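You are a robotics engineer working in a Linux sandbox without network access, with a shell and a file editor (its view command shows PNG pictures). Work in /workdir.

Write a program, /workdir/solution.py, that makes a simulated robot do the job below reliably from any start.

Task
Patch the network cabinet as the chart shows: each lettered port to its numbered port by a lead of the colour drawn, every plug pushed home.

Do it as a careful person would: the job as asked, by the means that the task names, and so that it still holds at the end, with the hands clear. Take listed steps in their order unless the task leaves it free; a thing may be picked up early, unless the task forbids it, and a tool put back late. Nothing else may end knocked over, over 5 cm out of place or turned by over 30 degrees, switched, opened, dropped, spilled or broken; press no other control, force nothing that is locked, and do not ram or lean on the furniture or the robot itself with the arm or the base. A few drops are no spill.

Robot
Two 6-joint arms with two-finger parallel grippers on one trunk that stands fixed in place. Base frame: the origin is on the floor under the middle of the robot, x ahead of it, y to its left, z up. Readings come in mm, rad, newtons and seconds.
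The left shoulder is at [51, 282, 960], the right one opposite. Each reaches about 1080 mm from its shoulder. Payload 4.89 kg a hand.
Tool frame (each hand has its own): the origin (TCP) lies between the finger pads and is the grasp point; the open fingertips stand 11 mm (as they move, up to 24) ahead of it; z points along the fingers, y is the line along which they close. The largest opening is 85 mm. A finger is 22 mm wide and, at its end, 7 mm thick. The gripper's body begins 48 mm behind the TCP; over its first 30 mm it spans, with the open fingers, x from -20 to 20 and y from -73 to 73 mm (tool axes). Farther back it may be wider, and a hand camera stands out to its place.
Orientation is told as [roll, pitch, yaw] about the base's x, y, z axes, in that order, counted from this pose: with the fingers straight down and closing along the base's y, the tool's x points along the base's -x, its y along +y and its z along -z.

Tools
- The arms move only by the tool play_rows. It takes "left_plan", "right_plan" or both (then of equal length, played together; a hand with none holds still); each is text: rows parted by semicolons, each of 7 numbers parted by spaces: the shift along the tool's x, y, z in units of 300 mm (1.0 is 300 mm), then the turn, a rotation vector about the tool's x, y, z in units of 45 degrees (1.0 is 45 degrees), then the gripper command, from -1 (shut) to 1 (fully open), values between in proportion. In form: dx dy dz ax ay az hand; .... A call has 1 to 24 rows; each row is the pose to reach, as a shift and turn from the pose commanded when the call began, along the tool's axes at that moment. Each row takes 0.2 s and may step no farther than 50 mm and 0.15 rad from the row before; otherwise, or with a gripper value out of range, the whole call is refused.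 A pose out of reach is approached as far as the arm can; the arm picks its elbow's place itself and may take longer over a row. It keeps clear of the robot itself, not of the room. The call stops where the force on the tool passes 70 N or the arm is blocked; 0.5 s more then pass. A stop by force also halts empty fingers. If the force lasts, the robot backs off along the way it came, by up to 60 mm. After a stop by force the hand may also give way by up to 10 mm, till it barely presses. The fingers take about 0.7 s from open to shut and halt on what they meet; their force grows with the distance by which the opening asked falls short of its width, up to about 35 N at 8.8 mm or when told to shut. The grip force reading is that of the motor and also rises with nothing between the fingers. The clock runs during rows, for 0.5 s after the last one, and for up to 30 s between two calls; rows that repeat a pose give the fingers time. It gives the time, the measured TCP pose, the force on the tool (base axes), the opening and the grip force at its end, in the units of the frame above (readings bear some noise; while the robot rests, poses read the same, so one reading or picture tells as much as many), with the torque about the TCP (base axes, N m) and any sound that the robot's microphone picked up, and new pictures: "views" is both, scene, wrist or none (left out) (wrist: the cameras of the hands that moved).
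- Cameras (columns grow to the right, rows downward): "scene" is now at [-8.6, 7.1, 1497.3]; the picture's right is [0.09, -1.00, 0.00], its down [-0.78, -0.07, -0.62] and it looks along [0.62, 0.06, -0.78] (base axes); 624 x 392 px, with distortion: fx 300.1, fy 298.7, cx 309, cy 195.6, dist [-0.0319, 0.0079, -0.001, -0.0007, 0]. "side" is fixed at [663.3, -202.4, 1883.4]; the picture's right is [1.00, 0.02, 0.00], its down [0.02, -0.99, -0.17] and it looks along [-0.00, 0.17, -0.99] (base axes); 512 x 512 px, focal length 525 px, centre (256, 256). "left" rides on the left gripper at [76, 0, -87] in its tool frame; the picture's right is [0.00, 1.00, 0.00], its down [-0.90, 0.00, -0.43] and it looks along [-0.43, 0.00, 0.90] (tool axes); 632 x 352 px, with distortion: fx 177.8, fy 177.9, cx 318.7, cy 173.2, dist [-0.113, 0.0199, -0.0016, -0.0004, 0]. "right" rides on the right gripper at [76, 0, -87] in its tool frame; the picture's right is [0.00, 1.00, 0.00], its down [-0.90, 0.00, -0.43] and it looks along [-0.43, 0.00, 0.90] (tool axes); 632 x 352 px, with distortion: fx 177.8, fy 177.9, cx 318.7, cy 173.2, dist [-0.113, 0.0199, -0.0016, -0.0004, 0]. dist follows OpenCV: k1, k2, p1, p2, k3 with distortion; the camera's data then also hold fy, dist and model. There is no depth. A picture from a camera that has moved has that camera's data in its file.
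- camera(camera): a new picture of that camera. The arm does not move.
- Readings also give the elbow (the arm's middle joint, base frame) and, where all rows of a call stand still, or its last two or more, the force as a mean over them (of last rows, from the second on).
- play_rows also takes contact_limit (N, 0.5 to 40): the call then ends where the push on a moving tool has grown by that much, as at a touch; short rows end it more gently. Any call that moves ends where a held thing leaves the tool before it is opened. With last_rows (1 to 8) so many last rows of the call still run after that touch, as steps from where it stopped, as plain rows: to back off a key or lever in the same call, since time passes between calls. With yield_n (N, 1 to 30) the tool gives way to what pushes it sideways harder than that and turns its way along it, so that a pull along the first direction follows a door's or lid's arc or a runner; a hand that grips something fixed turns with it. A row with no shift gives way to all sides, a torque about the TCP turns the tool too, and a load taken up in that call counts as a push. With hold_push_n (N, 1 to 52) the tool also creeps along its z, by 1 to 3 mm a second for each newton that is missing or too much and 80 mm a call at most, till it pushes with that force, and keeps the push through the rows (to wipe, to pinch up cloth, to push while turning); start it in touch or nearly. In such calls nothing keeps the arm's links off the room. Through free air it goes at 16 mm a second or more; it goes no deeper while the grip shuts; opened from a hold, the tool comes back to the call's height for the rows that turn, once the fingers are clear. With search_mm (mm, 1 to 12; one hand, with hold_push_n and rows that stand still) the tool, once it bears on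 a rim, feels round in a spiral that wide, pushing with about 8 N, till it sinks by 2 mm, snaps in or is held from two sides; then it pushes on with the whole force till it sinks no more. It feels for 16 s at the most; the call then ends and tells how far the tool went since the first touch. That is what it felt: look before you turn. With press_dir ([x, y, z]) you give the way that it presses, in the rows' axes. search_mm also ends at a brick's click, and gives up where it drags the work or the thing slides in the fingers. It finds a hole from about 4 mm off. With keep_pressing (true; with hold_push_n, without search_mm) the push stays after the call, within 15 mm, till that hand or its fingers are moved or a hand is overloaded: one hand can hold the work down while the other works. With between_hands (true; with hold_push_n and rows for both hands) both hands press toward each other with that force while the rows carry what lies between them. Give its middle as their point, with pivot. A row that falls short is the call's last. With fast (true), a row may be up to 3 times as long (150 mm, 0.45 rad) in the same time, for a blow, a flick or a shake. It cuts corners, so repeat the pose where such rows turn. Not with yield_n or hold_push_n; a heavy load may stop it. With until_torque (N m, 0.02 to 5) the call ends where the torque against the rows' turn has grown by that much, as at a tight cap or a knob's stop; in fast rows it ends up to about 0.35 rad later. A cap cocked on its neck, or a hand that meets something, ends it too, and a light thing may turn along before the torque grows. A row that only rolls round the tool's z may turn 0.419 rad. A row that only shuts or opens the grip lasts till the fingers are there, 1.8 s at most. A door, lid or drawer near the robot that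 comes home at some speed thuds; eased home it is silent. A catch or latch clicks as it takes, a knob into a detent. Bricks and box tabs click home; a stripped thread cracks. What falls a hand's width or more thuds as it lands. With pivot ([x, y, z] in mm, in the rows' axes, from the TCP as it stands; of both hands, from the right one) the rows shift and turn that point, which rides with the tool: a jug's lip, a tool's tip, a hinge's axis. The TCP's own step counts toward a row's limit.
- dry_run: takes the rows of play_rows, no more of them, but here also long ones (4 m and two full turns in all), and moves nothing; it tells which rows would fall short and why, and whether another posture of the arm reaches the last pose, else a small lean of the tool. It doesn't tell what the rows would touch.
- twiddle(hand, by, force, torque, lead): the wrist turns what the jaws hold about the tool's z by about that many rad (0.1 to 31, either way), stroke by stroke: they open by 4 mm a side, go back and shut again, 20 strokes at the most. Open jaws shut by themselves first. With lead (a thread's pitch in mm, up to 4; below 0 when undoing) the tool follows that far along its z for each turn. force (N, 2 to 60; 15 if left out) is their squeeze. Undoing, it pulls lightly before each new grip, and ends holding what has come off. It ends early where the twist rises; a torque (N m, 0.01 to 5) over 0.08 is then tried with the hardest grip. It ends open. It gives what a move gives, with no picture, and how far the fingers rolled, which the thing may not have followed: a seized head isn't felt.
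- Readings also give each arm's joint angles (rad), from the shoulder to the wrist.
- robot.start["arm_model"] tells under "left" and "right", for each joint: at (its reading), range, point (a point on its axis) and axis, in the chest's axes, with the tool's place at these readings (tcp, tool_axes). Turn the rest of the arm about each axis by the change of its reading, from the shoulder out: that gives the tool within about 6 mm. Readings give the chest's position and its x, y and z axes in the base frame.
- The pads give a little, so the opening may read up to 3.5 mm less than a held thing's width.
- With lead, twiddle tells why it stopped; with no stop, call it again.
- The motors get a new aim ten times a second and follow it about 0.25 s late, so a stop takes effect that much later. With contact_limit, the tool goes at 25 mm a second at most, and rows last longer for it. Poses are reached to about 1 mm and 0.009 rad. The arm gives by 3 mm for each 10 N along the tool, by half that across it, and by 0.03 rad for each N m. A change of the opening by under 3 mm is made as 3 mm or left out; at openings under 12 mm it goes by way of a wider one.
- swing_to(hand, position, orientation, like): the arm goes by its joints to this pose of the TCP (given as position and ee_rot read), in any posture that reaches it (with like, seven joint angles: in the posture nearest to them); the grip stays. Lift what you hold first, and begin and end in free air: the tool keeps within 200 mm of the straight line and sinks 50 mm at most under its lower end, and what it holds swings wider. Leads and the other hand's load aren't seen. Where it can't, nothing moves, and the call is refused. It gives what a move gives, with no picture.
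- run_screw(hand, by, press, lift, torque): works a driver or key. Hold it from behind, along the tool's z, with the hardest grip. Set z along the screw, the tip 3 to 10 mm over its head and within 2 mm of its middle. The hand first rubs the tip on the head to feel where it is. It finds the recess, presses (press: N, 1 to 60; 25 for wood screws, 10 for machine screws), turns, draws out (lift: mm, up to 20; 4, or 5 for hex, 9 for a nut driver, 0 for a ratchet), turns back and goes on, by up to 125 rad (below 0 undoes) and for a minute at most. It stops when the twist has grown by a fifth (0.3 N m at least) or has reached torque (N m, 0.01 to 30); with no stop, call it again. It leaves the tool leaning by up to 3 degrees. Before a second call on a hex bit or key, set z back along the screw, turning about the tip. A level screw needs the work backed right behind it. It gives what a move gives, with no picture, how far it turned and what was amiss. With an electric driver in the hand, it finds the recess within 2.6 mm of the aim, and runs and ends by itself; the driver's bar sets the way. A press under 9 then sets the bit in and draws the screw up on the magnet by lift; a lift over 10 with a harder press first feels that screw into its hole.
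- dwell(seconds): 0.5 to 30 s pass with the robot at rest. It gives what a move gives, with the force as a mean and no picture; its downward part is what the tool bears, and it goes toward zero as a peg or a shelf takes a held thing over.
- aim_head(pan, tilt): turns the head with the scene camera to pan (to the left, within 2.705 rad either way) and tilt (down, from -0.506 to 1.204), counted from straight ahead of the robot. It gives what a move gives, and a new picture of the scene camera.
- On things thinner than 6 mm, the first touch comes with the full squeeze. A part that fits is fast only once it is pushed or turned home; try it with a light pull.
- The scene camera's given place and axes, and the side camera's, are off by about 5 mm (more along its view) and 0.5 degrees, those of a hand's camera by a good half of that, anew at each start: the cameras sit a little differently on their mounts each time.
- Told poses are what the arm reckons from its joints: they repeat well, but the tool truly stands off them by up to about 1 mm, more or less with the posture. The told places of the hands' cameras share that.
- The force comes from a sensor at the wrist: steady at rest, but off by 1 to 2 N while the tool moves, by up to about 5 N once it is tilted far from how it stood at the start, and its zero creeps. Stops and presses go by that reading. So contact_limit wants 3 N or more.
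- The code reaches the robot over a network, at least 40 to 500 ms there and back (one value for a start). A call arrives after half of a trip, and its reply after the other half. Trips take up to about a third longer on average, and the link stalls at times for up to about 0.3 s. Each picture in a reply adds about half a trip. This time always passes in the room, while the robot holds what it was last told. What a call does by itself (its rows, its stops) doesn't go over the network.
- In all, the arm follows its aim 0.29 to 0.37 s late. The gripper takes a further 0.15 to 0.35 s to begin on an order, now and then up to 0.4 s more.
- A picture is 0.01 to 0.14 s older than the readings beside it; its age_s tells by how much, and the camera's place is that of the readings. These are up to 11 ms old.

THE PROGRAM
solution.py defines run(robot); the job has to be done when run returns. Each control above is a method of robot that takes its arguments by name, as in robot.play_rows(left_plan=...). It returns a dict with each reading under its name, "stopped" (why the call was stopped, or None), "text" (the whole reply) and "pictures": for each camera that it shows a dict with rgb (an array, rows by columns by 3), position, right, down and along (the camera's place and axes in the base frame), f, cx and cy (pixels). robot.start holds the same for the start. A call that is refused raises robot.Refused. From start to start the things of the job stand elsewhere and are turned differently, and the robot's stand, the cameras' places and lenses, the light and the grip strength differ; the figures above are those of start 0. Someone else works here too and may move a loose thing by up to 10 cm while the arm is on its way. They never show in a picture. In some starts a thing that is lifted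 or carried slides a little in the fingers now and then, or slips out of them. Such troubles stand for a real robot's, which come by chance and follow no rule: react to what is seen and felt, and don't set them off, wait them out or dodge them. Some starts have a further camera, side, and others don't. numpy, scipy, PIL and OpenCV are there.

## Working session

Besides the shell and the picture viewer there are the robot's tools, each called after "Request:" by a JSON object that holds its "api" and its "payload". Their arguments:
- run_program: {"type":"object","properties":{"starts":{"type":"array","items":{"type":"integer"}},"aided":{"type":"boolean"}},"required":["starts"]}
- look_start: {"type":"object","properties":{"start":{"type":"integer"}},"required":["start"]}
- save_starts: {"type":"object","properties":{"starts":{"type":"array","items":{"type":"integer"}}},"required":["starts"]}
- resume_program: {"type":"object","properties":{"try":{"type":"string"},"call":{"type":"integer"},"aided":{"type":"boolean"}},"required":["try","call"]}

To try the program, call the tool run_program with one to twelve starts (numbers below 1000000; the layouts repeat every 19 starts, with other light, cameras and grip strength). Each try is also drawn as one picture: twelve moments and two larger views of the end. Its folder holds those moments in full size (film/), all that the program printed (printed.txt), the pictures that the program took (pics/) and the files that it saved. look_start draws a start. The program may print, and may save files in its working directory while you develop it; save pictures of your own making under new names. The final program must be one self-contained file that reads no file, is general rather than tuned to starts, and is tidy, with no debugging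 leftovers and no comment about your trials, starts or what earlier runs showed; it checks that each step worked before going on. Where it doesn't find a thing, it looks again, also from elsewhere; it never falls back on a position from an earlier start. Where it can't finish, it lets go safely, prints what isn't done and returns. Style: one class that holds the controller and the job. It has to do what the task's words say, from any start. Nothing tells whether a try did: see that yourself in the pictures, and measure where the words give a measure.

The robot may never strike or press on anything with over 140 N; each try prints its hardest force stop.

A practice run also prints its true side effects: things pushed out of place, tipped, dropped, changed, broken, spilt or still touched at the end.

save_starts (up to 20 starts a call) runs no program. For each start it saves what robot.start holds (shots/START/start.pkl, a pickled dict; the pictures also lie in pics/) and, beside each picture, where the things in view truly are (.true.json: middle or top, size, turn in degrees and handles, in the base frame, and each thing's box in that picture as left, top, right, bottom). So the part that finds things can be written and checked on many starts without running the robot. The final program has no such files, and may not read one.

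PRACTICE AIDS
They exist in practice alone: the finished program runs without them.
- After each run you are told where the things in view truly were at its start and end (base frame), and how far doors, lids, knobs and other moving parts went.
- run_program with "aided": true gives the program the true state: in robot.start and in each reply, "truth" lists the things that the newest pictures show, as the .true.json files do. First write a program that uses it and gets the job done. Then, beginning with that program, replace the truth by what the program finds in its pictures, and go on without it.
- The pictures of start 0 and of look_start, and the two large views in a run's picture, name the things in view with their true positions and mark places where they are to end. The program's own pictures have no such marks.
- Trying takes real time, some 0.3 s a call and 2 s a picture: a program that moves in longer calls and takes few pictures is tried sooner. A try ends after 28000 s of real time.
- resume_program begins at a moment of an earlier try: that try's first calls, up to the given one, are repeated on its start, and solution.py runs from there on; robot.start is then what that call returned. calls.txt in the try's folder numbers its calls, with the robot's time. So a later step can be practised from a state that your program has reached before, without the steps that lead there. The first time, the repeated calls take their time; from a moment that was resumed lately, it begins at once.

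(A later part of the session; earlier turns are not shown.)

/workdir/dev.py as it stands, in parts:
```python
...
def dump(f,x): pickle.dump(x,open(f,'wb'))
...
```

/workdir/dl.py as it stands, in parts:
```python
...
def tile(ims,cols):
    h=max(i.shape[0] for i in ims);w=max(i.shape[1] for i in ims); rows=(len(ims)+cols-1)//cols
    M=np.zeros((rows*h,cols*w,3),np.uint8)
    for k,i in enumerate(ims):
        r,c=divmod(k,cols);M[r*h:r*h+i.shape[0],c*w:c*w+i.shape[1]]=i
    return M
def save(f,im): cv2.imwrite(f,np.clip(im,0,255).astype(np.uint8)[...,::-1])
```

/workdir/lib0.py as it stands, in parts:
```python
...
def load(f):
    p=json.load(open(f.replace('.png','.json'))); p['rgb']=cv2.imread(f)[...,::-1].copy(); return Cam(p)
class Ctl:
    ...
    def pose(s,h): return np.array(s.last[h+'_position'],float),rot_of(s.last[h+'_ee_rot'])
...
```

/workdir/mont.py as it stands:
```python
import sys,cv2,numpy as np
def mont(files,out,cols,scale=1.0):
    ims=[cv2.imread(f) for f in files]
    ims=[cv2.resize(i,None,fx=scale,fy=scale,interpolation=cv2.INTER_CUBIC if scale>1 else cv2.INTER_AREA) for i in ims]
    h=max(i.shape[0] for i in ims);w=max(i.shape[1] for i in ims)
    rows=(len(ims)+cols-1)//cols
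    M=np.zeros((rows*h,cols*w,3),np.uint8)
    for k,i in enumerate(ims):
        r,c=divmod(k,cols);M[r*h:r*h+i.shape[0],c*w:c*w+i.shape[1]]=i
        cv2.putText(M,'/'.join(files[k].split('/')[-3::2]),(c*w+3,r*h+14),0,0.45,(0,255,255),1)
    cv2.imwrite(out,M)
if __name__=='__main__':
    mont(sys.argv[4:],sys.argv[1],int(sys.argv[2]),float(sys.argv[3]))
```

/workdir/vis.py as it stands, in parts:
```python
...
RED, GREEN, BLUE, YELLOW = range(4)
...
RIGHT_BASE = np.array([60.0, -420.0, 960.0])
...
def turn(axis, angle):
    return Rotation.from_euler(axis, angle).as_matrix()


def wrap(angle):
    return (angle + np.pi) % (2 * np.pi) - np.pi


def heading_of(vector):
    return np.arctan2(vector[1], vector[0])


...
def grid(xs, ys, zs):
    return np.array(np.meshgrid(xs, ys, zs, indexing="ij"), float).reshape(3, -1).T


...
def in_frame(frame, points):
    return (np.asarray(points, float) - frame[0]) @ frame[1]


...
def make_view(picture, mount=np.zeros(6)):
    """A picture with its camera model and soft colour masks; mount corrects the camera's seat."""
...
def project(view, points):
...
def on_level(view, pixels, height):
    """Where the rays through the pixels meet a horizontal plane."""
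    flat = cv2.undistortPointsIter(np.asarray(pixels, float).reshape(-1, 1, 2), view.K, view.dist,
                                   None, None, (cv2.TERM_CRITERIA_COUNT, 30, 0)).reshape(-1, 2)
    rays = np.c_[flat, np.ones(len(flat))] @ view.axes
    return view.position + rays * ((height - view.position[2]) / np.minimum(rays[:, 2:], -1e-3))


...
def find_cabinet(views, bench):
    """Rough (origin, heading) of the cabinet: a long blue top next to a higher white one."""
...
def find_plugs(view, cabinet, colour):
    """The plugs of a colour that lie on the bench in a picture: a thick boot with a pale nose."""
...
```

```bash
cd /workdir && ls shots/2 shots/2/pics; cat dl.py; python3 -c "
import pickle,json
st=pickle.load(open('shots/2/start.pkl','rb'))
print(st.keys()); 
import numpy as np
np.set_printoptions(precision=2,suppress=True,linewidth=200)
for h in ('left','right'):
    for k,v in st['arm_model'][h].items(): print(h,k,np.array(v).tolist())
"; python3 - <<'E'
import json,glob
f=glob.glob('/workdir/shots/2/pics/*scene.true.json')[0]
d=json.load(open(f)); print(type(d)); print(json.dumps(d)[:2500])
E
```

```text
shots/2:
pics
start.pkl

shots/2/pics:
000_left.json
000_left.png
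000_left.true.json
000_right.json
000_right.png
000_right.true.json
000_scene.json
000_scene.png
000_scene.true.json
000_side.json
000_side.png
000_side.true.json
import json,glob,pickle,cv2,numpy as np
def pic(f):
    p=json.load(open(f.replace('.png','.json'))); p['rgb']=cv2.imread(f)[...,::-1].copy(); return p
def survey(s):
    d=f'runs/006_start{s}'; fs=sorted(glob.glob(d+'/pics/*right.png'))[1:]
    return [pic(f) for f in fs], pickle.load(open(d+'/log.pkl','rb'))['cab']
S=[20,21,22,24,26,28,29,30,31,32,33,34]
def tile(ims,cols):
    h=max(i.shape[0] for i in ims);w=max(i.shape[1] for i in ims); rows=(len(ims)+cols-1)//cols
    M=np.zeros((rows*h,cols*w,3),np.uint8)
    for k,i in enumerate(ims):
        r,c=divmod(k,cols);M[r*h:r*h+i.shape[0],c*w:c*w+i.shape[1]]=i
    return M
def save(f,im): cv2.imwrite(f,np.clip(im,0,255).astype(np.uint8)[...,::-1])
dict_keys(['stopped', 'text', 't', 'left_position', 'left_ee_rot', 'left_force', 'left_moment', 'left_gripper_width', 'left_gripper_force', 'left_joint angles', 'left_elbow', 'right_position', 'right_ee_rot', 'right_force', 'right_moment', 'right_gripper_width', 'right_gripper_force', 'right_joint angles', 'right_elbow', 'chest position', 'chest axes', 'head pan, tilt', 'pictures', 'arm_model'])
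left at [0.16755, 0.00052, 0.0, 1.6626, 1.6633, 1.57115, 0.16738]
left range [[-2.96706, 2.96706], [-1.65806, 1.95477], [0.0, 0.0], [0.03491, 2.86234], [-1.15192, 4.76475], [-2.96706, 2.96706], [-3.05433, 3.05433]]
left point [[60.0, 420.0, 0.0], [37.0, 283.9, 0.0], [37.0, 283.9, 0.0], [59.0, 413.1, 425.0], [443.9, 348.0, 388.9], [422.7, 222.8, 388.9], [521.4, 206.1, 288.9]]
left axis [[0.0, 0.0, -1.0], [0.1667, 0.986, 0.0], [0.0, 0.0, 0.0], [0.1667, 0.986, 0.0], [-0.1667, -0.986, 0.0], [0.986, -0.1667, 0.0003], [-0.0003, -0.0002, 1.0]]
left slides [False, False, False, False, False, False, False]
left tcp [521.4, 206.1, 146.9]
left tool_axes [[-1.0, 0.0001, -0.0003], [0.0001, 1.0, 0.0002], [0.0003, 0.0002, -1.0]]
right at [0.00698, 0.25395, 0.0, 1.47515, 1.72857, 1.57062, 0.00681]
right range [[-2.96706, 2.96706], [-1.65806, 1.95477], [0.0, 0.0], [0.03491, 2.86234], [-1.15192, 4.76475], [-2.96706, 2.96706], [-3.05433, 3.05433]]
right point [[60.0, -420.0, 0.0], [59.0, -282.0, 0.0], [59.0, -282.0, 0.0], [166.7, -412.3, 411.4], [553.8, -409.6, 349.6], [552.9, -282.6, 349.6], [652.9, -281.8, 249.5]]
right axis [[0.0, 0.0, 1.0], [-0.007, 1.0, 0.0], [0.0, 0.0, 0.0], [-0.007, 1.0, 0.0], [0.007, -1.0, 0.0], [-1.0, -0.007, 0.0005], [-0.0005, 0.0001, -1.0]]
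right slides [False, False, False, False, False, False, False]
right tcp [652.8, -281.8, 107.5]
right tool_axes [[-1.0, -0.0002, 0.0005], [-0.0002, 1.0, 0.0001], [-0.0005, 0.0001, -1.0]]
<class 'dict'>
{"time_s": 0.0, "things": [{"name": "blue patch lead", "centre": [451.0, -136.0, 745.0], "corners": [[524.0, -148.0, 748.0], [529.0, -104.0, 748.0], [389.0, -132.0, 744.0], [393.0, -167.0, 744.0]], "top_z": 748.0, "box": [350, 201, 376, 244]}, {"name": "blue plug", "centre": [546.0, -150.0, 748.0], "size": [14.0, 12.0, 48.0], "yaw": -96.0, "tilt": 90, "foot_top_z": [742.0, 754.0], "box": [362, 191, 367, 203]}, {"name": "blue plug", "centre": [551.0, -106.0, 748.0], "size": [14.0, 12.0, 48.0], "yaw": -97.0, "tilt": 90, "foot_top_z": [742.0, 754.0], "box": [349, 189, 354, 202]}, {"name": "yellow patch lead", "centre": [998.0, -187.0, 744.0], "corners": [[1053.0, -205.0, 744.0], [949.0, -125.0, 748.0], [924.0, -160.0, 748.0], [1037.0, -235.0, 742.0]], "top_z": 748.0, "box": [352, 103, 377, 122]}, {"name": "yellow plug", "centre": [906.0, -147.0, 748.0], "size": [14.0, 12.0, 48.0], "yaw": 54.0, "tilt": 90, "foot_top_z": [742.0, 754.0], "box": [353, 122, 361, 129]}, {"name": "yellow plug", "centre": [932.0, -112.0, 748.0], "size": [14.0, 12.0, 48.0], "yaw": 54.0, "tilt": 90, "foot_top_z": [742.0, 754.0], "box": [344, 117, 352, 125]}, {"name": "blue patch lead", "centre": [334.0, -121.0, 745.0], "corners": [[414.0, -112.0, 748.0], [397.0, -72.0, 748.0], [271.0, -127.0, 744.0], [285.0, -161.0, 744.0]], "top_z": 748.0, "box": [341, 233, 376, 282]}, {"name": "blue plug", "centre": [434.0, -104.0, 748.0], "size": [14.0, 12.0, 48.0], "yaw": -68.0, "tilt": 90, "foot_top_z": [742.0, 754.0], "box": [347, 219, 356, 234]}, {"name": "blue plug", "centre": [417.0, -63.0, 748.0], "size": [14.0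, 12.0, 48.0], "yaw": -68.0, "tilt": 90, "foot_top_z": [742.0, 754.0], "box": [334, 223, 343, 238]}, {"name": "green patch lead", "centre": [887.0, -79.0, 745.0], "corners": [[953.0, -77.0, 744.0], [946.0, -51.0, 744.0], [820.0, -65.0, 748.0], [805.0, -106.0, 748.0]], "top_z": 748.0, "box": [331, 117, 350, 141]}, {"name": "green plug", "centre": [784.0, -99.0, 748.0], "size": [14.0, 12.0, 48.0], "yaw": 71.0, "tilt": 90, "foot_top_z": [742.0, 754.0], "box": [343, 141, 350, 151]}, {"name": "green plug", "centre": [799.0, -58.0, 748.0], "size": [14.0, 12.0, 48.0], "yaw": 70.0, "tilt": 90, "foot_top_z": [742.0, 754.0], "box": [332, 138, 338, 148]}, {"name": "red patch lead", "centre": [325.0, -2.0, 745.0], "corners": [[403.0, -20.0, 748.0], [401.0, 24.0, 748.0], [266.0, 10.0, 744.0], [270.0, -25.0, 744.0]], "top_z": 748.0, "box": [307, 235, 328, 283]}, {"name": "red plug", "centre": [425.0,
```

View /workdir/runs/010_start21/film.png

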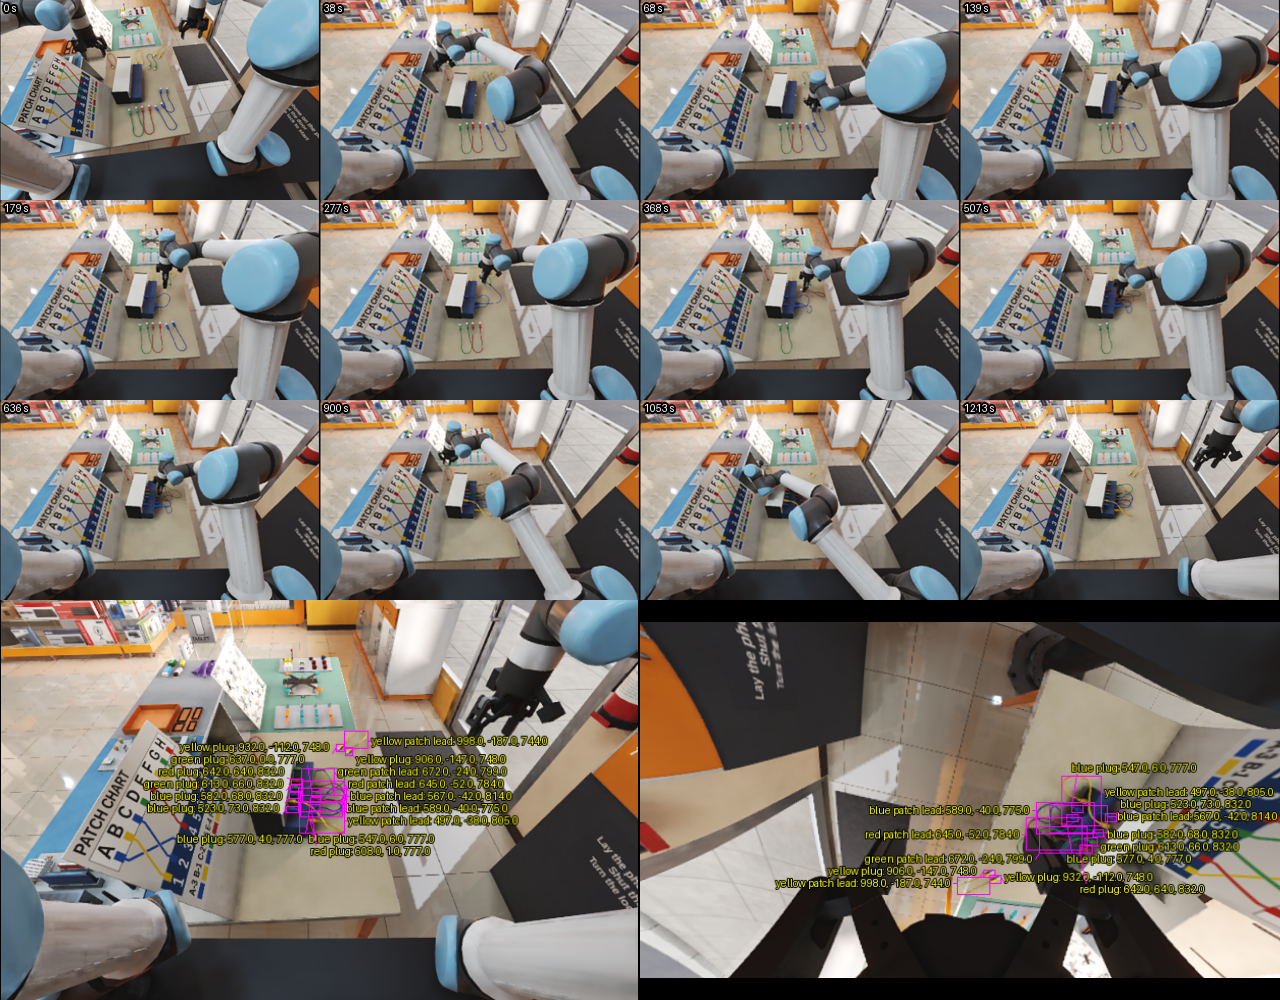

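```bash
cd /workdir && python3 - <<'E'
import json,glob,numpy as np
for s in range(19):
    T={}
    for f in glob.glob(f'shots/{s}/pics/*.true.json'):
        for t in json.load(open(f))['things']:
            T[(t['name'],tuple(t.get('centre',t.get('top',[0]))))]=t
    o=[t for (n,c),t in T.items() if 'plug' not in n and 'lead' not in n]
    if s in (2,16):
        for t in o: print({k:v for k,v in t.items() if k!='box'})
    reds=[(t['centre'][:2],t['yaw']) for (n,c),t in T.items() if n=='red plug' and c[0]>600]
    ys=[t['centre'][:2] for (n,c),t in T.items() if 'plug' in n]
    d=sorted(round(np.hypot(x-60,y+420)) for x,y in ys)[-8:]
    print(s,reds,[round(np.hypot(c[0]-60,c[1]-420)) for c,_ in reds],d)
E
```

```text
0 [] [] [598, 608, 627, 660, 854, 873, 875, 893]
1 [] [] [546, 580, 609, 619, 781, 790, 860, 887]
2 [] [] [542, 556, 574, 583, 792, 823, 889, 925]
3 [] [] [615, 616, 634, 650, 826, 846, 906, 932]
4 [] [] [538, 564, 565, 580, 829, 833, 924, 958]
5 [] [] [598, 646, 695, 699, 729, 733, 785, 816]
6 [] [] [496, 530, 536, 572, 762, 778, 864, 898]
7 [] [] [597, 639, 694, 695, 732, 733, 779, 819]
8 [] [] [518, 524, 612, 627, 732, 740, 896, 931]
9 [] [] [588, 594, 605, 623, 882, 898, 947, 947]
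10 [] [] [587, 631, 634, 657, 676, 720, 748, 780]
11 [] [] [499, 522, 530, 558, 789, 811, 841, 859]
12 [] [] [645, 659, 678, 689, 703, 718, 773, 812]
13 [] [] [555, 574, 575, 586, 781, 790, 868, 890]
14 [] [] [628, 670, 674, 704, 713, 748, 765, 790]
15 [] [] [536, 556, 558, 572, 743, 754, 847, 869]
16 [] [] [561, 585, 599, 600, 769, 806, 867, 889]
17 [] [] [476, 485, 511, 552, 790, 811, 834, 854]
18 [] [] [524, 550, 563, 581, 778, 796, 846, 864]
```

```bash
cd /workdir && ls shots/*/pics/*side.png | wc -l; python3 - <<'E'
import glob
from mont import mont
fs=sorted(glob.glob('shots/*/pics/*side.png'),key=lambda f:int(f.split('/')[1]))
print([f.split('/')[1] for f in fs])
mont(fs[:6],'/tmp/m.png',3,1.0)
E
```

```text
19
['0', '1', '2', '3', '4', '5', '6', '7', '8', '9', '10', '11', '12', '13', '14', '15', '16', '17', '18']
```

View /tmp/m.png

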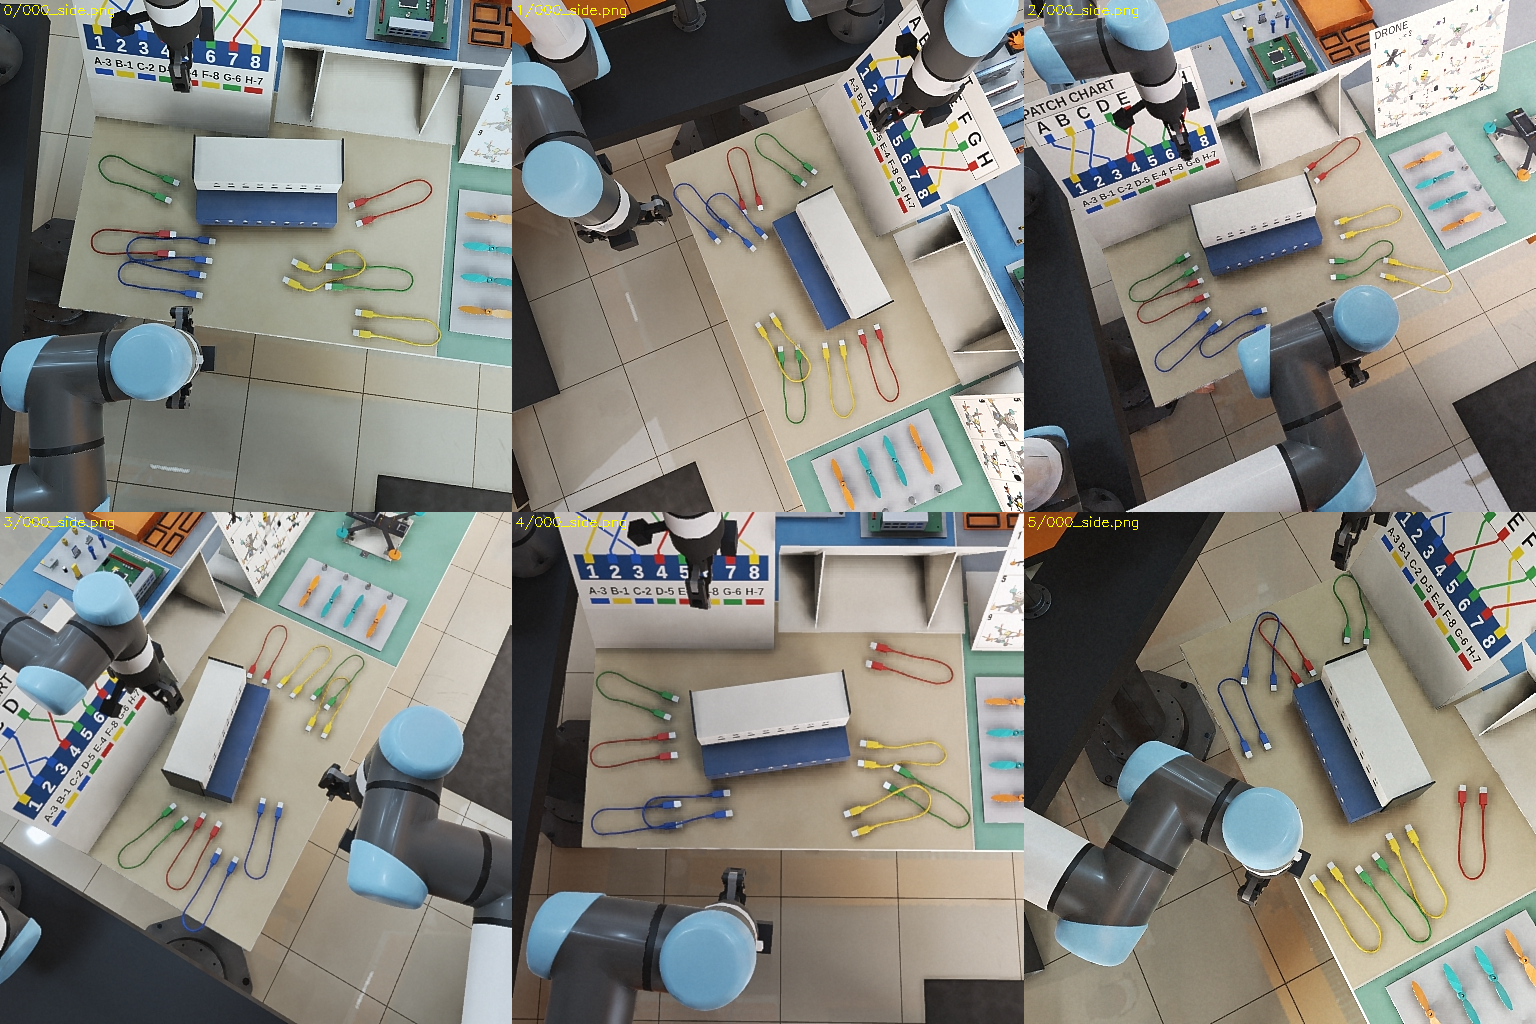

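```bash
cd /workdir && cat tri.py | head -30; python3 - <<'E'
import cv2,numpy as np
a=cv2.imread('shots/4/pics/000_scene.png'); b=cv2.imread('shots/4/pics/000_side.png'); c=cv2.imread('shots/4/pics/000_right.png'); d=cv2.imread('shots/4/pics/000_left.png')
M=np.zeros((392+512,632*2,3),np.uint8); M[:392,:624]=a; M[392:,:512]=b; M[:352,632:]=c; M[392:392+352,632:]=d
cv2.imwrite('/tmp/m.png',M)
E
```

```text
from lib0 import *
P='runs/002_start0/pics/'
C={n:load(P+n+'_right.png') for n in ['002','003','004','006','013','007','011','010']}
def tri(obs):
    A=np.zeros((3,3));b=np.zeros(3)
    for n,uv in obs:
        r=C[n].ray(uv)[0]; r/=np.linalg.norm(r); M=np.eye(3)-np.outer(r,r); A+=M; b+=M@C[n].p
    X=np.linalg.solve(A,b); return X,[np.round(C[n].proj(X)-uv,1).tolist() for n,uv in obs]
low={'002':[(366.9,182.9),(348,183),(329.1,183),(309.5,183),(290.5,182.9),(271.3,182.8),(252.4,182.6),(234,182.4)],
'003':[(388.8,190),(361.9,190.1),(334.7,189.9),(306.6,189.9),(279,189.8),(251.9,189.1),(225.8,188.6),(200.8,188)],
'004':[(335,189.9),(307.5,189.9),(279.7,189.8),(252.7,189.6),(226.7,189.2),(201.7,188.9),(178.2,188.3),(156.3,187.9)],
'006':[(437.2,189.6),(412.9,189.9),(387.6,190.2),(360.8,190.3),(333.4,190.3),(305.4,190.2),(277.6,190),(250.2,189.7)],
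'013':[(529.1,180.6),(513.1,216.3),(499.1,245.1)]}
for i in range(8):
    X,e=tri([(n,v[i]) for n,v in low.items() if i<len(v)]); print(i+1,X.round(1),e)
up={'002':{0:(364,233),1:(346.1,233.3),2:(328,233.5),3:(309.7,233.5),4:(291.5,233.4),5:(273.4,233.1)},
'004':{0:(332.3,250.5),1:(308.6,250.5),2:(285.2,250.3),3:(261.9,249.8),7:(176.7,245.1)},
'006':{2:(376.9,250.1),3:(353.8,250.7),4:(330.4,251.1),5:(306.6,251.2),6:(282.9,250.9),7:(259.5,250.4)}}
for i in range(8):
    o=[(n,v[i]) for n,v in up.items() if i in v]
    if len(o)>1: X,e=tri(o); print('ABCDEFGH'[i],X.round(1),e)
# rectified views
def rect(c,o,u,v,w,h,s=5):
    a,b=np.meshgrid(np.arange(w*s)/s,np.arange(h*s)/s)
    uv=c.proj(np.array(o)+a[...,None]*np.array(u)+b[...,None]*np.array(v)).astype(np.float32)
    return cv2.remap(c.rgb[...,::-1],uv[...,0],uv[...,1],cv2.INTER_CUBIC)
import sys
a=rect(C['003'],[510,57,810],[1,0,0],[0,0,-1],340,80)
b=rect(C['006'],[510,122,870],[1,0,0],[0,0,-1],340,90)
c=rect(C['013'],[480,-80,754],[1,0,0],[0,-1,0],85,40,20)
```

View /tmp/m.png

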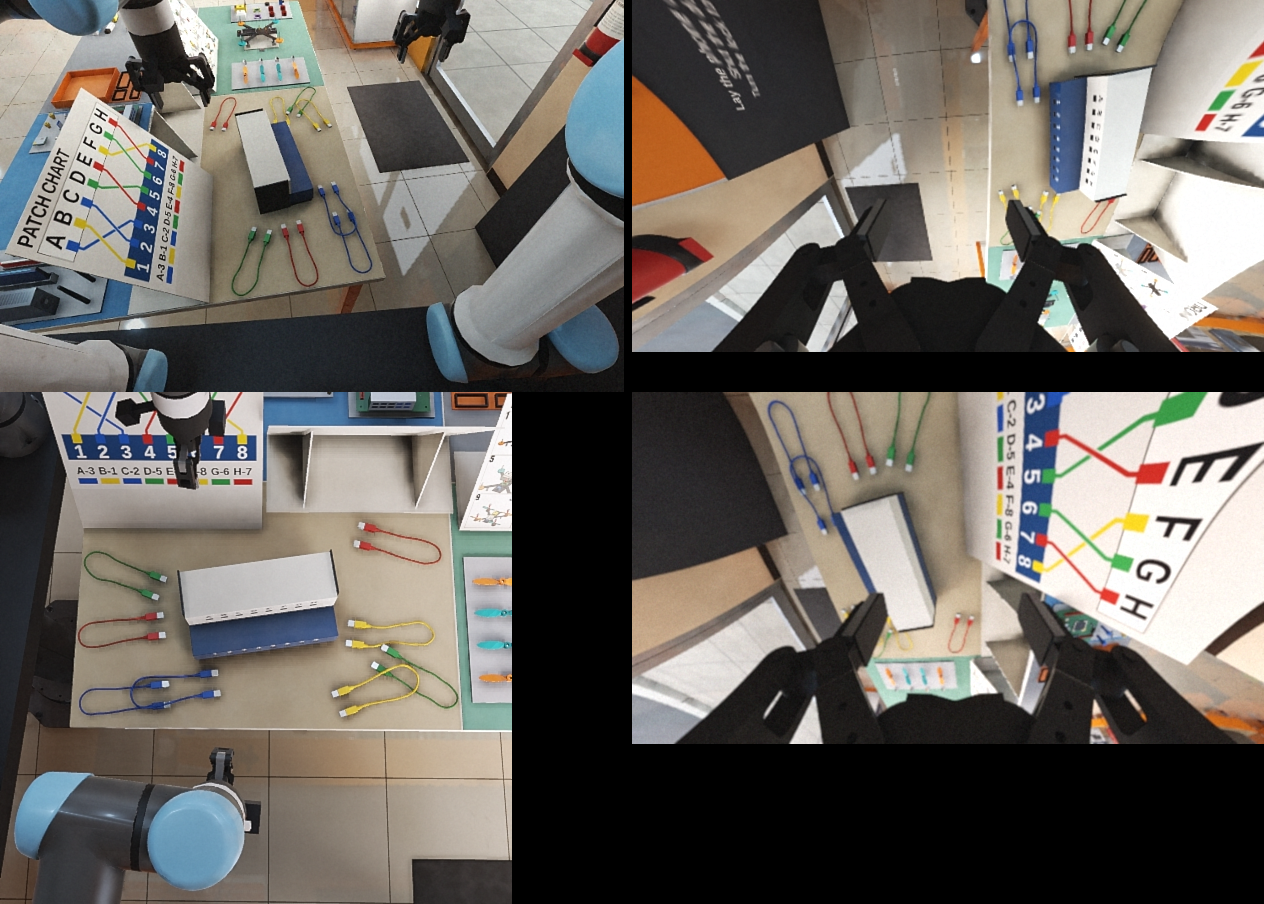

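```bash
cd /workdir && python3 - <<'E'
from vis import *
import pickle
st=pickle.load(open('shots/4/start.pkl','rb')); V={k:make_view(v) for k,v in st['pictures'].items()}
def tri(**obs):
    A=np.zeros((3,3));b=np.zeros(3)
    for n,uv in obs.items():
        v=V[n]; r=on_level(v,[uv],0)[0]-v.position; r/=np.linalg.norm(r); M=np.eye(3)-np.outer(r,r); A+=M; b+=M@v.position
    X=np.linalg.solve(A,b); return X.round(),[np.round(project(V[n],X)-uv,1).tolist() for n,uv in obs.items()]
print('top far',tri(scene=(80,90),left=(558,270)))
print('H',tri(scene=(113,123),left=(478,204)))
print('8',tri(scene=(152,149),left=(405,175),side=(242,46)))
print('foot far',tri(scene=(211,178),left=(337,164),side=(263,136)))
print('foot near',tri(scene=(209,302),side=(83,135)))
print('white stand foot', on_level(V['side'],[(268,120),(452,122)],742).round(), 'top at 900/950', on_level(V['side'],[(268,38),(452,38)],900).round(),on_level(V['side'],[(268,38),(452,38)],950).round())
print('gusset', on_level(V['side'],[(306,114),(417,114)],742).round())
for h in (850,880,900,950): print(h,on_level(V['side'],[(310,42),(447,42)],h).round())
print('red',on_level(V['side'],[(368,135),(364,153)],748).round())
print(V['side'].position)
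print('drone', on_level(V['side'],[(460,138)],742).round())
E
```

```text
top far (array([ 592.,  448., 1100.]), [[-0.5, -2.4], [-3.6, -5.8]])
H (array([ 565.,  409., 1025.]), [[-1.5, -1.6], [-3.0, -2.5]])
8 (array([576., 362., 922.]), [[-0.7, -0.7], [0.6, -1.0], [0.3, 1.4]])
foot far (array([630., 263., 729.]), [[-0.0, -1.5], [0.8, -2.3], [0.9, 1.0]])
foot near (array([222., 224., 738.]), [[-0.8, -0.1], [-0.1, 0.9]])
white stand foot [[ 636.  299.  742.]
 [1051.  333.  742.]] top at 900/950 [[623. 401. 900.]
 [991. 436. 900.]] [[625. 369. 950.]
 [974. 402. 950.]]
gusset [[721. 322. 742.]
 [972. 345. 742.]]
850 [[711. 433. 850.]
 [998. 460. 850.]]
880 [[709. 413. 880.]
 [988. 439. 880.]]
900 [[708. 400. 900.]
 [982. 426. 900.]]
950 [[705. 368. 950.]
 [965. 393. 950.]]
red [[862. 282. 748.]
 [856. 238. 748.]]
[ 657.6 -223.3 1870.6]
drone [[1070.  297.  742.]]
```

```bash
cd /workdir && cat src/p2_chart.py src/p3_cab.py; python3 - <<'E'
import json,glob
for f in sorted(glob.glob('shots/4/pics/*.true.json')):
    print(f,[ (t['name'],t['centre'][:2]) for t in json.load(open(f))['things'] if 'lead' not in t['name']])
E
```

```text
# ---------------------------------------------------------------- the chart

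def rows_of_eight(view):
    """Level, evenly spaced rows of eight colour patches, as (colours, end points)."""
    smooth = np.array([cv2.GaussianBlur(mask, (0, 0), 1.5) for mask in view.masks])
    thick = np.array([cv2.GaussianBlur(mask, (0, 0), 2.6) for mask in view.masks])
    pixels = np.vstack([peaks(np.where(s > 0.5, t, 0), 7, 0.3) for s, t in zip(smooth, thick)])
    spots = on_level(view, pixels, view.position[2] - 500)
    first, last = np.triu_indices(len(spots), 1)
    span = np.linalg.norm(pixels[first] - pixels[last], axis=1)
    first, last = (index[(span > 60) & (span < 400)] for index in (first, last))
    steps = np.linspace(0, 7, 15)[:, None] / 7
    along = project(view, spots[first, None] * (1 - steps) + spots[last, None] * steps)
    strength = np.array([sample(mask, along) for mask in smooth])
    patches, gaps = strength.max(0)[:, ::2], strength.max(0)[:, 1::2]
    colours = strength.argmax(0)[:, ::2]
    score = patches.mean(1) + patches.min(1) - 0.5 * gaps.mean(1)
    varied = (np.diff(colours) != 0).sum(1) >= 3
    return [(colours[i], spots[[first[i], last[i]]]) for i in np.argsort(-score)
            if varied[i] and patches[i].min() > 0.3][:40]


def follow_lines(view, top, legend, colours):
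    """The numbered port that each letter's line runs to, and how clearly the worst line shows."""
    flat = [(point - view.position)[:2] for point in (*top, *legend)]
    to_level = cv2.getPerspectiveTransform(np.float32([[0, 0], [7, 0], [0, 1], [7, 1]]),
                                           np.float32(flat))
    steps = np.linspace(0.05, 0.95, 24)[:, None]
    cover = np.zeros((8, 8))
    for letter, colour in enumerate(colours):
        across = letter + (np.arange(8)[:, None, None] - letter) * steps + np.linspace(-0.15, 0.15, 7)
        down = np.broadcast_to(LINE_TOP + (LINE_FOOT - LINE_TOP) * steps, across.shape)
        level = cv2.perspectiveTransform(np.c_[across.ravel(), down.ravel()][None], to_level)[0]
        pixels = project(view, view.position + np.c_[level, np.full(len(level), -500.0)])
        tint = sample(view.tints[colour], pixels).reshape(across.shape)
        cover[letter] = ramp(tint.max(2) - np.median(tint), 0.03, 0.10).mean(1)
    letters, numbers = linear_sum_assignment(-cover)
    return numbers, cover[letters, numbers].min()


def read_chart(view):
    """The chart's (letter, number, colour) triples, counted from 0, or None if it isn't clear.

    The patches under the letters and the legend's swatches show the same colours in the same
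    order; together they frame the lines.
    """
    best, clearest = None, 0.5
    for (colours, one), (other_colours, other) in combinations(rows_of_eight(view), 2):
        if np.dot(one[1] - one[0], other[1] - other[0]) < 0:
            other, other_colours = other[::-1], other_colours[::-1]
        along, other_along = one[1] - one[0], other[1] - other[0]
        apart = np.cross(along, other[0] - one[0])[2] / (along @ along)
        if (np.any(colours != other_colours) or abs(apart) < 0.2
                or abs(wrap(heading_of(along) - heading_of(other_along))) > 0.1):
            continue
        top, legend = one, other
        if along @ along < other_along @ other_along:
            top, legend, apart = other, one, -apart
        if apart > 0:
            top, legend, colours = top[::-1], legend[::-1], colours[::-1]
        numbers, clarity = follow_lines(view, top, legend, colours)
        if clarity > clearest:
            best, clearest = list(zip(range(8), numbers.tolist(), colours.tolist())), clarity
    return best


# ---------------------------------------------------------------- the cabinet

def find_cabinet(views, bench):
    """Rough (origin, heading) of the cabinet: a long blue top next to a higher white one."""
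    across = np.linspace(-135, 135, 10)
    blue_top = grid([10, 30, 48], across, [SWITCH_BOX[1, 2]])
    white_top = grid([78, 112, 146], across, [PANEL_BOX[1, 2]])
    around = np.vstack([grid([-70], across[::2], [0]), grid([10, 30, 48], [-185, 185], [63]),
                        grid([80, 112, 146], [-180, 180], [123])])

    def score(origins, headings):
        total, seen = 0.0, 0.0
        for view in views:
            blue = cv2.GaussianBlur(ramp(view.masks[BLUE], 0.1, 0.5), (0, 0), 1.0)
            high, low = view.rgb.max(2), view.rgb.min(2)
            white = ramp(low / (high + 1), 0.7, 0.85) * ramp(high, 80, 130)
            black = ramp(high, 70, 50) * (1 - blue)
            parts = []
            for image, points in ((blue, blue_top), (white, white_top), (blue, around)):
                pixels = project(view, placed(points - [30, 0, 63], origins, headings))
                weight = 1 - sample(black, pixels, 1.0)
                parts.append(((sample(image, pixels) * weight).sum(-1), weight.sum(-1)))
            total, seen = total + np.array(parts)[:, 0], seen + np.array(parts)[:, 1]
        blue, white, spill = total / (seen + 3)
        return blue * white - spill

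    rows, columns = np.nonzero(cv2.blur(views[0].masks[BLUE], (5, 5)) > 0.4)
    middles = on_level(views[0], np.c_[columns, rows], bench + SWITCH_BOX[1, 2])
    middles = middles[(np.linalg.norm(middles[:, :2] - [700, 0], axis=1) < 500)]
    if not len(middles):
        return None
    middles = np.unique(np.round(middles / [15, 15, 1]), axis=0) * [15, 15, 1]
    headings = np.radians(np.arange(0, 360, 8.0))
    for _ in range(2):
        scores = score(middles, headings)
        i, j = np.unravel_index(scores.argmax(), scores.shape)
        good = scores[i, j] > 0.4
        weights = np.maximum(scores - scores[i, j] + 0.04, 0)
        middle, heading = middles[i], headings[j]
        if len(headings) < 20:
            middle = weights.sum(1) @ middles / weights.sum()
            heading = weights.sum(0) @ headings / weights.sum()
        middles = middle + grid(np.arange(-24, 25, 4), np.arange(-24, 25, 4), [0])
        headings = heading + np.radians(np.arange(-8, 9, 2.0))
    return (middle - turn("z", heading) @ [30, 0, 63], wrap(heading)) if good else None

shots/4/pics/000_left.true.json [('blue plug', [442.0, -162.0]), ('blue plug', [434.0, -119.0]), ('yellow plug', [843.0, -137.0]), ('yellow plug', [824.0, -97.0]), ('blue plug', [544.0, -130.0]), ('blue plug', [535.0, -87.0]), ('green plug', [904.0, -45.0]), ('green plug', [924.0, -5.0]), ('red plug', [414.0, -15.0]), ('red plug', [405.0, 28.0])]
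shots/4/pics/000_right.true.json [('blue plug', [442.0, -162.0]), ('blue plug', [434.0, -119.0]), ('yellow plug', [843.0, -137.0]), ('yellow plug', [824.0, -97.0]), ('blue plug', [544.0, -130.0]), ('blue plug', [535.0, -87.0]), ('green plug', [904.0, -45.0]), ('green plug', [924.0, -5.0]), ('red plug', [414.0, -15.0]), ('red plug', [405.0, 28.0])]
shots/4/pics/000_scene.true.json [('blue plug', [442.0, -162.0]), ('blue plug', [434.0, -119.0]), ('yellow plug', [843.0, -137.0]), ('yellow plug', [824.0, -97.0]), ('blue plug', [544.0, -130.0]), ('blue plug', [535.0, -87.0]), ('green plug', [904.0, -45.0]), ('green plug', [924.0, -5.0]), ('red plug', [414.0, -15.0]), ('red plug', [405.0, 28.0])]
shots/4/pics/000_side.true.json [('blue plug', [442.0, -162.0]), ('blue plug', [434.0, -119.0]), ('yellow plug', [843.0, -137.0]), ('yellow plug', [824.0, -97.0]), ('blue plug', [544.0, -130.0]), ('blue plug', [535.0, -87.0]), ('green plug', [904.0, -45.0]), ('green plug', [924.0, -5.0]), ('red plug', [414.0, -15.0]), ('red plug', [405.0, 28.0])]
```

```bash
cd /workdir && cat > t15.py <<'E'
# far reds of all layouts from the side camera -> far.pkl ; rectified top views
from vis import *; from dl import *
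out={}; ims=[]
for s in range(19):
    st=pickle.load(open(f'shots/{s}/start.pkl','rb')); V={k:make_view(v) for k,v in st['pictures'].items()}
    o,h=find_cabinet([V[k] for k in ('scene','right','left','side')],742.); cab=(o,turn('z',h))
    v=V['side']; p0=v.position.copy()
    # find_plugs looks round the camera's foot: shift window
    import vis
    src=vis.grid
    def g(xs,ys,zs):
        if len(xs)>300: return src(np.array(xs)-p0[0]+800,np.array(ys)-p0[1]+50,zs)
        return src(xs,ys,zs)
    vis.grid=g
    P=[p for p in find_plugs(v,cab,RED) if in_frame(cab,p.pose[0])[1]<0 and in_frame(cab,p.pose[0])[0]<300 and in_frame(cab,p.pose[0])[1]>-380]
    vis.grid=src
    P=sorted(P,key=lambda p:-p.score)[:2]
    out[s]=(cab,[p.pose for p in P])
    print(s,o[:2].round(),round(h-np.pi/2,2),[(in_frame(cab,p.pose[0])[:2].round().tolist(),round(wrap(heading_of(p.pose[1][:,0])-np.pi),2),round(p.score,2),round(np.linalg.norm((p.pose[0]-RIGHT_BASE)[:2]))) for p in P])
    G=grid(np.arange(1150,150,-3.),np.arange(560,-340,-3.),[745]); uv=project(v,G).reshape(334,300,2).astype(np.float32)
    im=cv2.remap(v.rgb,uv[...,0],uv[...,1],cv2.INTER_LINEAR); cv2.putText(im,str(s),(5,20),0,.7,(255,255,0),2)
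    cv2.circle(im,(int((560+420)/3),int((1150-60)/3)),int(1000/3),(255,0,255),1)
    ims.append(im)
pickle.dump(out,open('far.pkl','wb')); save('/tmp/m.png',tile(ims,5))
E
python3 t15.py | sed 's/np.float64//g'
```

```text
0 [682.  52.] -0.02 [([65.0, -203.0], (0.35), (0.97), 984), ([25.0, -220.0], (0.35), (0.92), 976)]
1 [664.  47.] 0.14 [([113.0, -221.0], (0.0), (0.98), 1011), ([69.0, -213.0], (0.0), (0.98), 984)]
2 [621.  11.] -0.08 [([207.0, -223.0], (0.35), (0.96), 1012), ([248.0, -206.0], (0.35), (0.93), 1028)]
3 [656.  91.] 0.18 [([72.0, -219.0], (0.17), (0.81), 1012), ([28.0, -215.0], (0.17), (0.78), 989)]
4 [652. -27.] 0.22 [([211.0, -258.0], (-0.17), (0.99), 1031), ([252.0, -275.0], (-0.17), (0.99), 1066)]
5 [634. -42.] -0.75 [([289.0, -207.0], (-1.22), (1.0), 1025), ([248.0, -190.0], (-1.22), (0.99), 981)]
6 [638. -69.] 0.06 [([224.0, -239.0], (0.17), (0.98), 996), ([181.0, -244.0], (0.17), (0.98), 978)]
7 [699. -20.] -0.62 [([123.0, -260.0], (-1.22), (0.99), 986), ([87.0, -234.0], (-1.22), (0.97), 942)]
8 [613.  72.] 0.07 [([72.0, -257.0], (0.35), (0.94), 993), ([113.0, -244.0], (0.35), (0.9), 1004)]
9 [663.  60.] 0.26 [([118.0, -228.0], (0.52), (1.0), 1027), ([76.0, -238.0], (0.52), (0.98), 1020)]
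10 [679. -84.] -0.33 [([86.0, -291.0], (-1.22), (1.0), 977), ([59.0, -256.0], (-1.22), (1.0), 933)]
11 [625. -78.] -0.15 [([267.0, -78.0], (0.0), (0.93), 904), ([225.0, -90.0], (0.0), (0.56), 881)]
12 [722. -41.] -0.65 [([69.0, -254.0], (-1.22), (0.97), 948), ([99.0, -256.0], (-1.05), (0.96), 974)]
13 [650. -35.] 0.07 [([257.0, -89.0], (0.35), (0.93), 925), ([214.0, -100.0], (0.35), (0.91), 906)]
14 [681. -83.] -0.78 [([213.0, -277.0], (-1.22), (0.99), 1012), ([172.0, -259.0], (-1.22), (0.94), 967)]
15 [625.   9.] -0.11 [([193.0, -236.0], (-0.35), (1.0), 1014), ([150.0, -226.0], (-0.35), (0.99), 978)]
16 [630.  -0.] -0.26 [([156.0, -215.0], (-0.17), (0.69), 967), ([199.0, -212.0], (-0.17), (0.67), 997)]
17 [635. -79.] -0.11 [([237.0, -96.0], (0.0), (1.0), 897)]
18 [627.  28.] -0.08 [([186.0, -202.0], (0.17), (1.0), 997), ([229.0, -190.0], (0.17), (1.0), 1019)]
```

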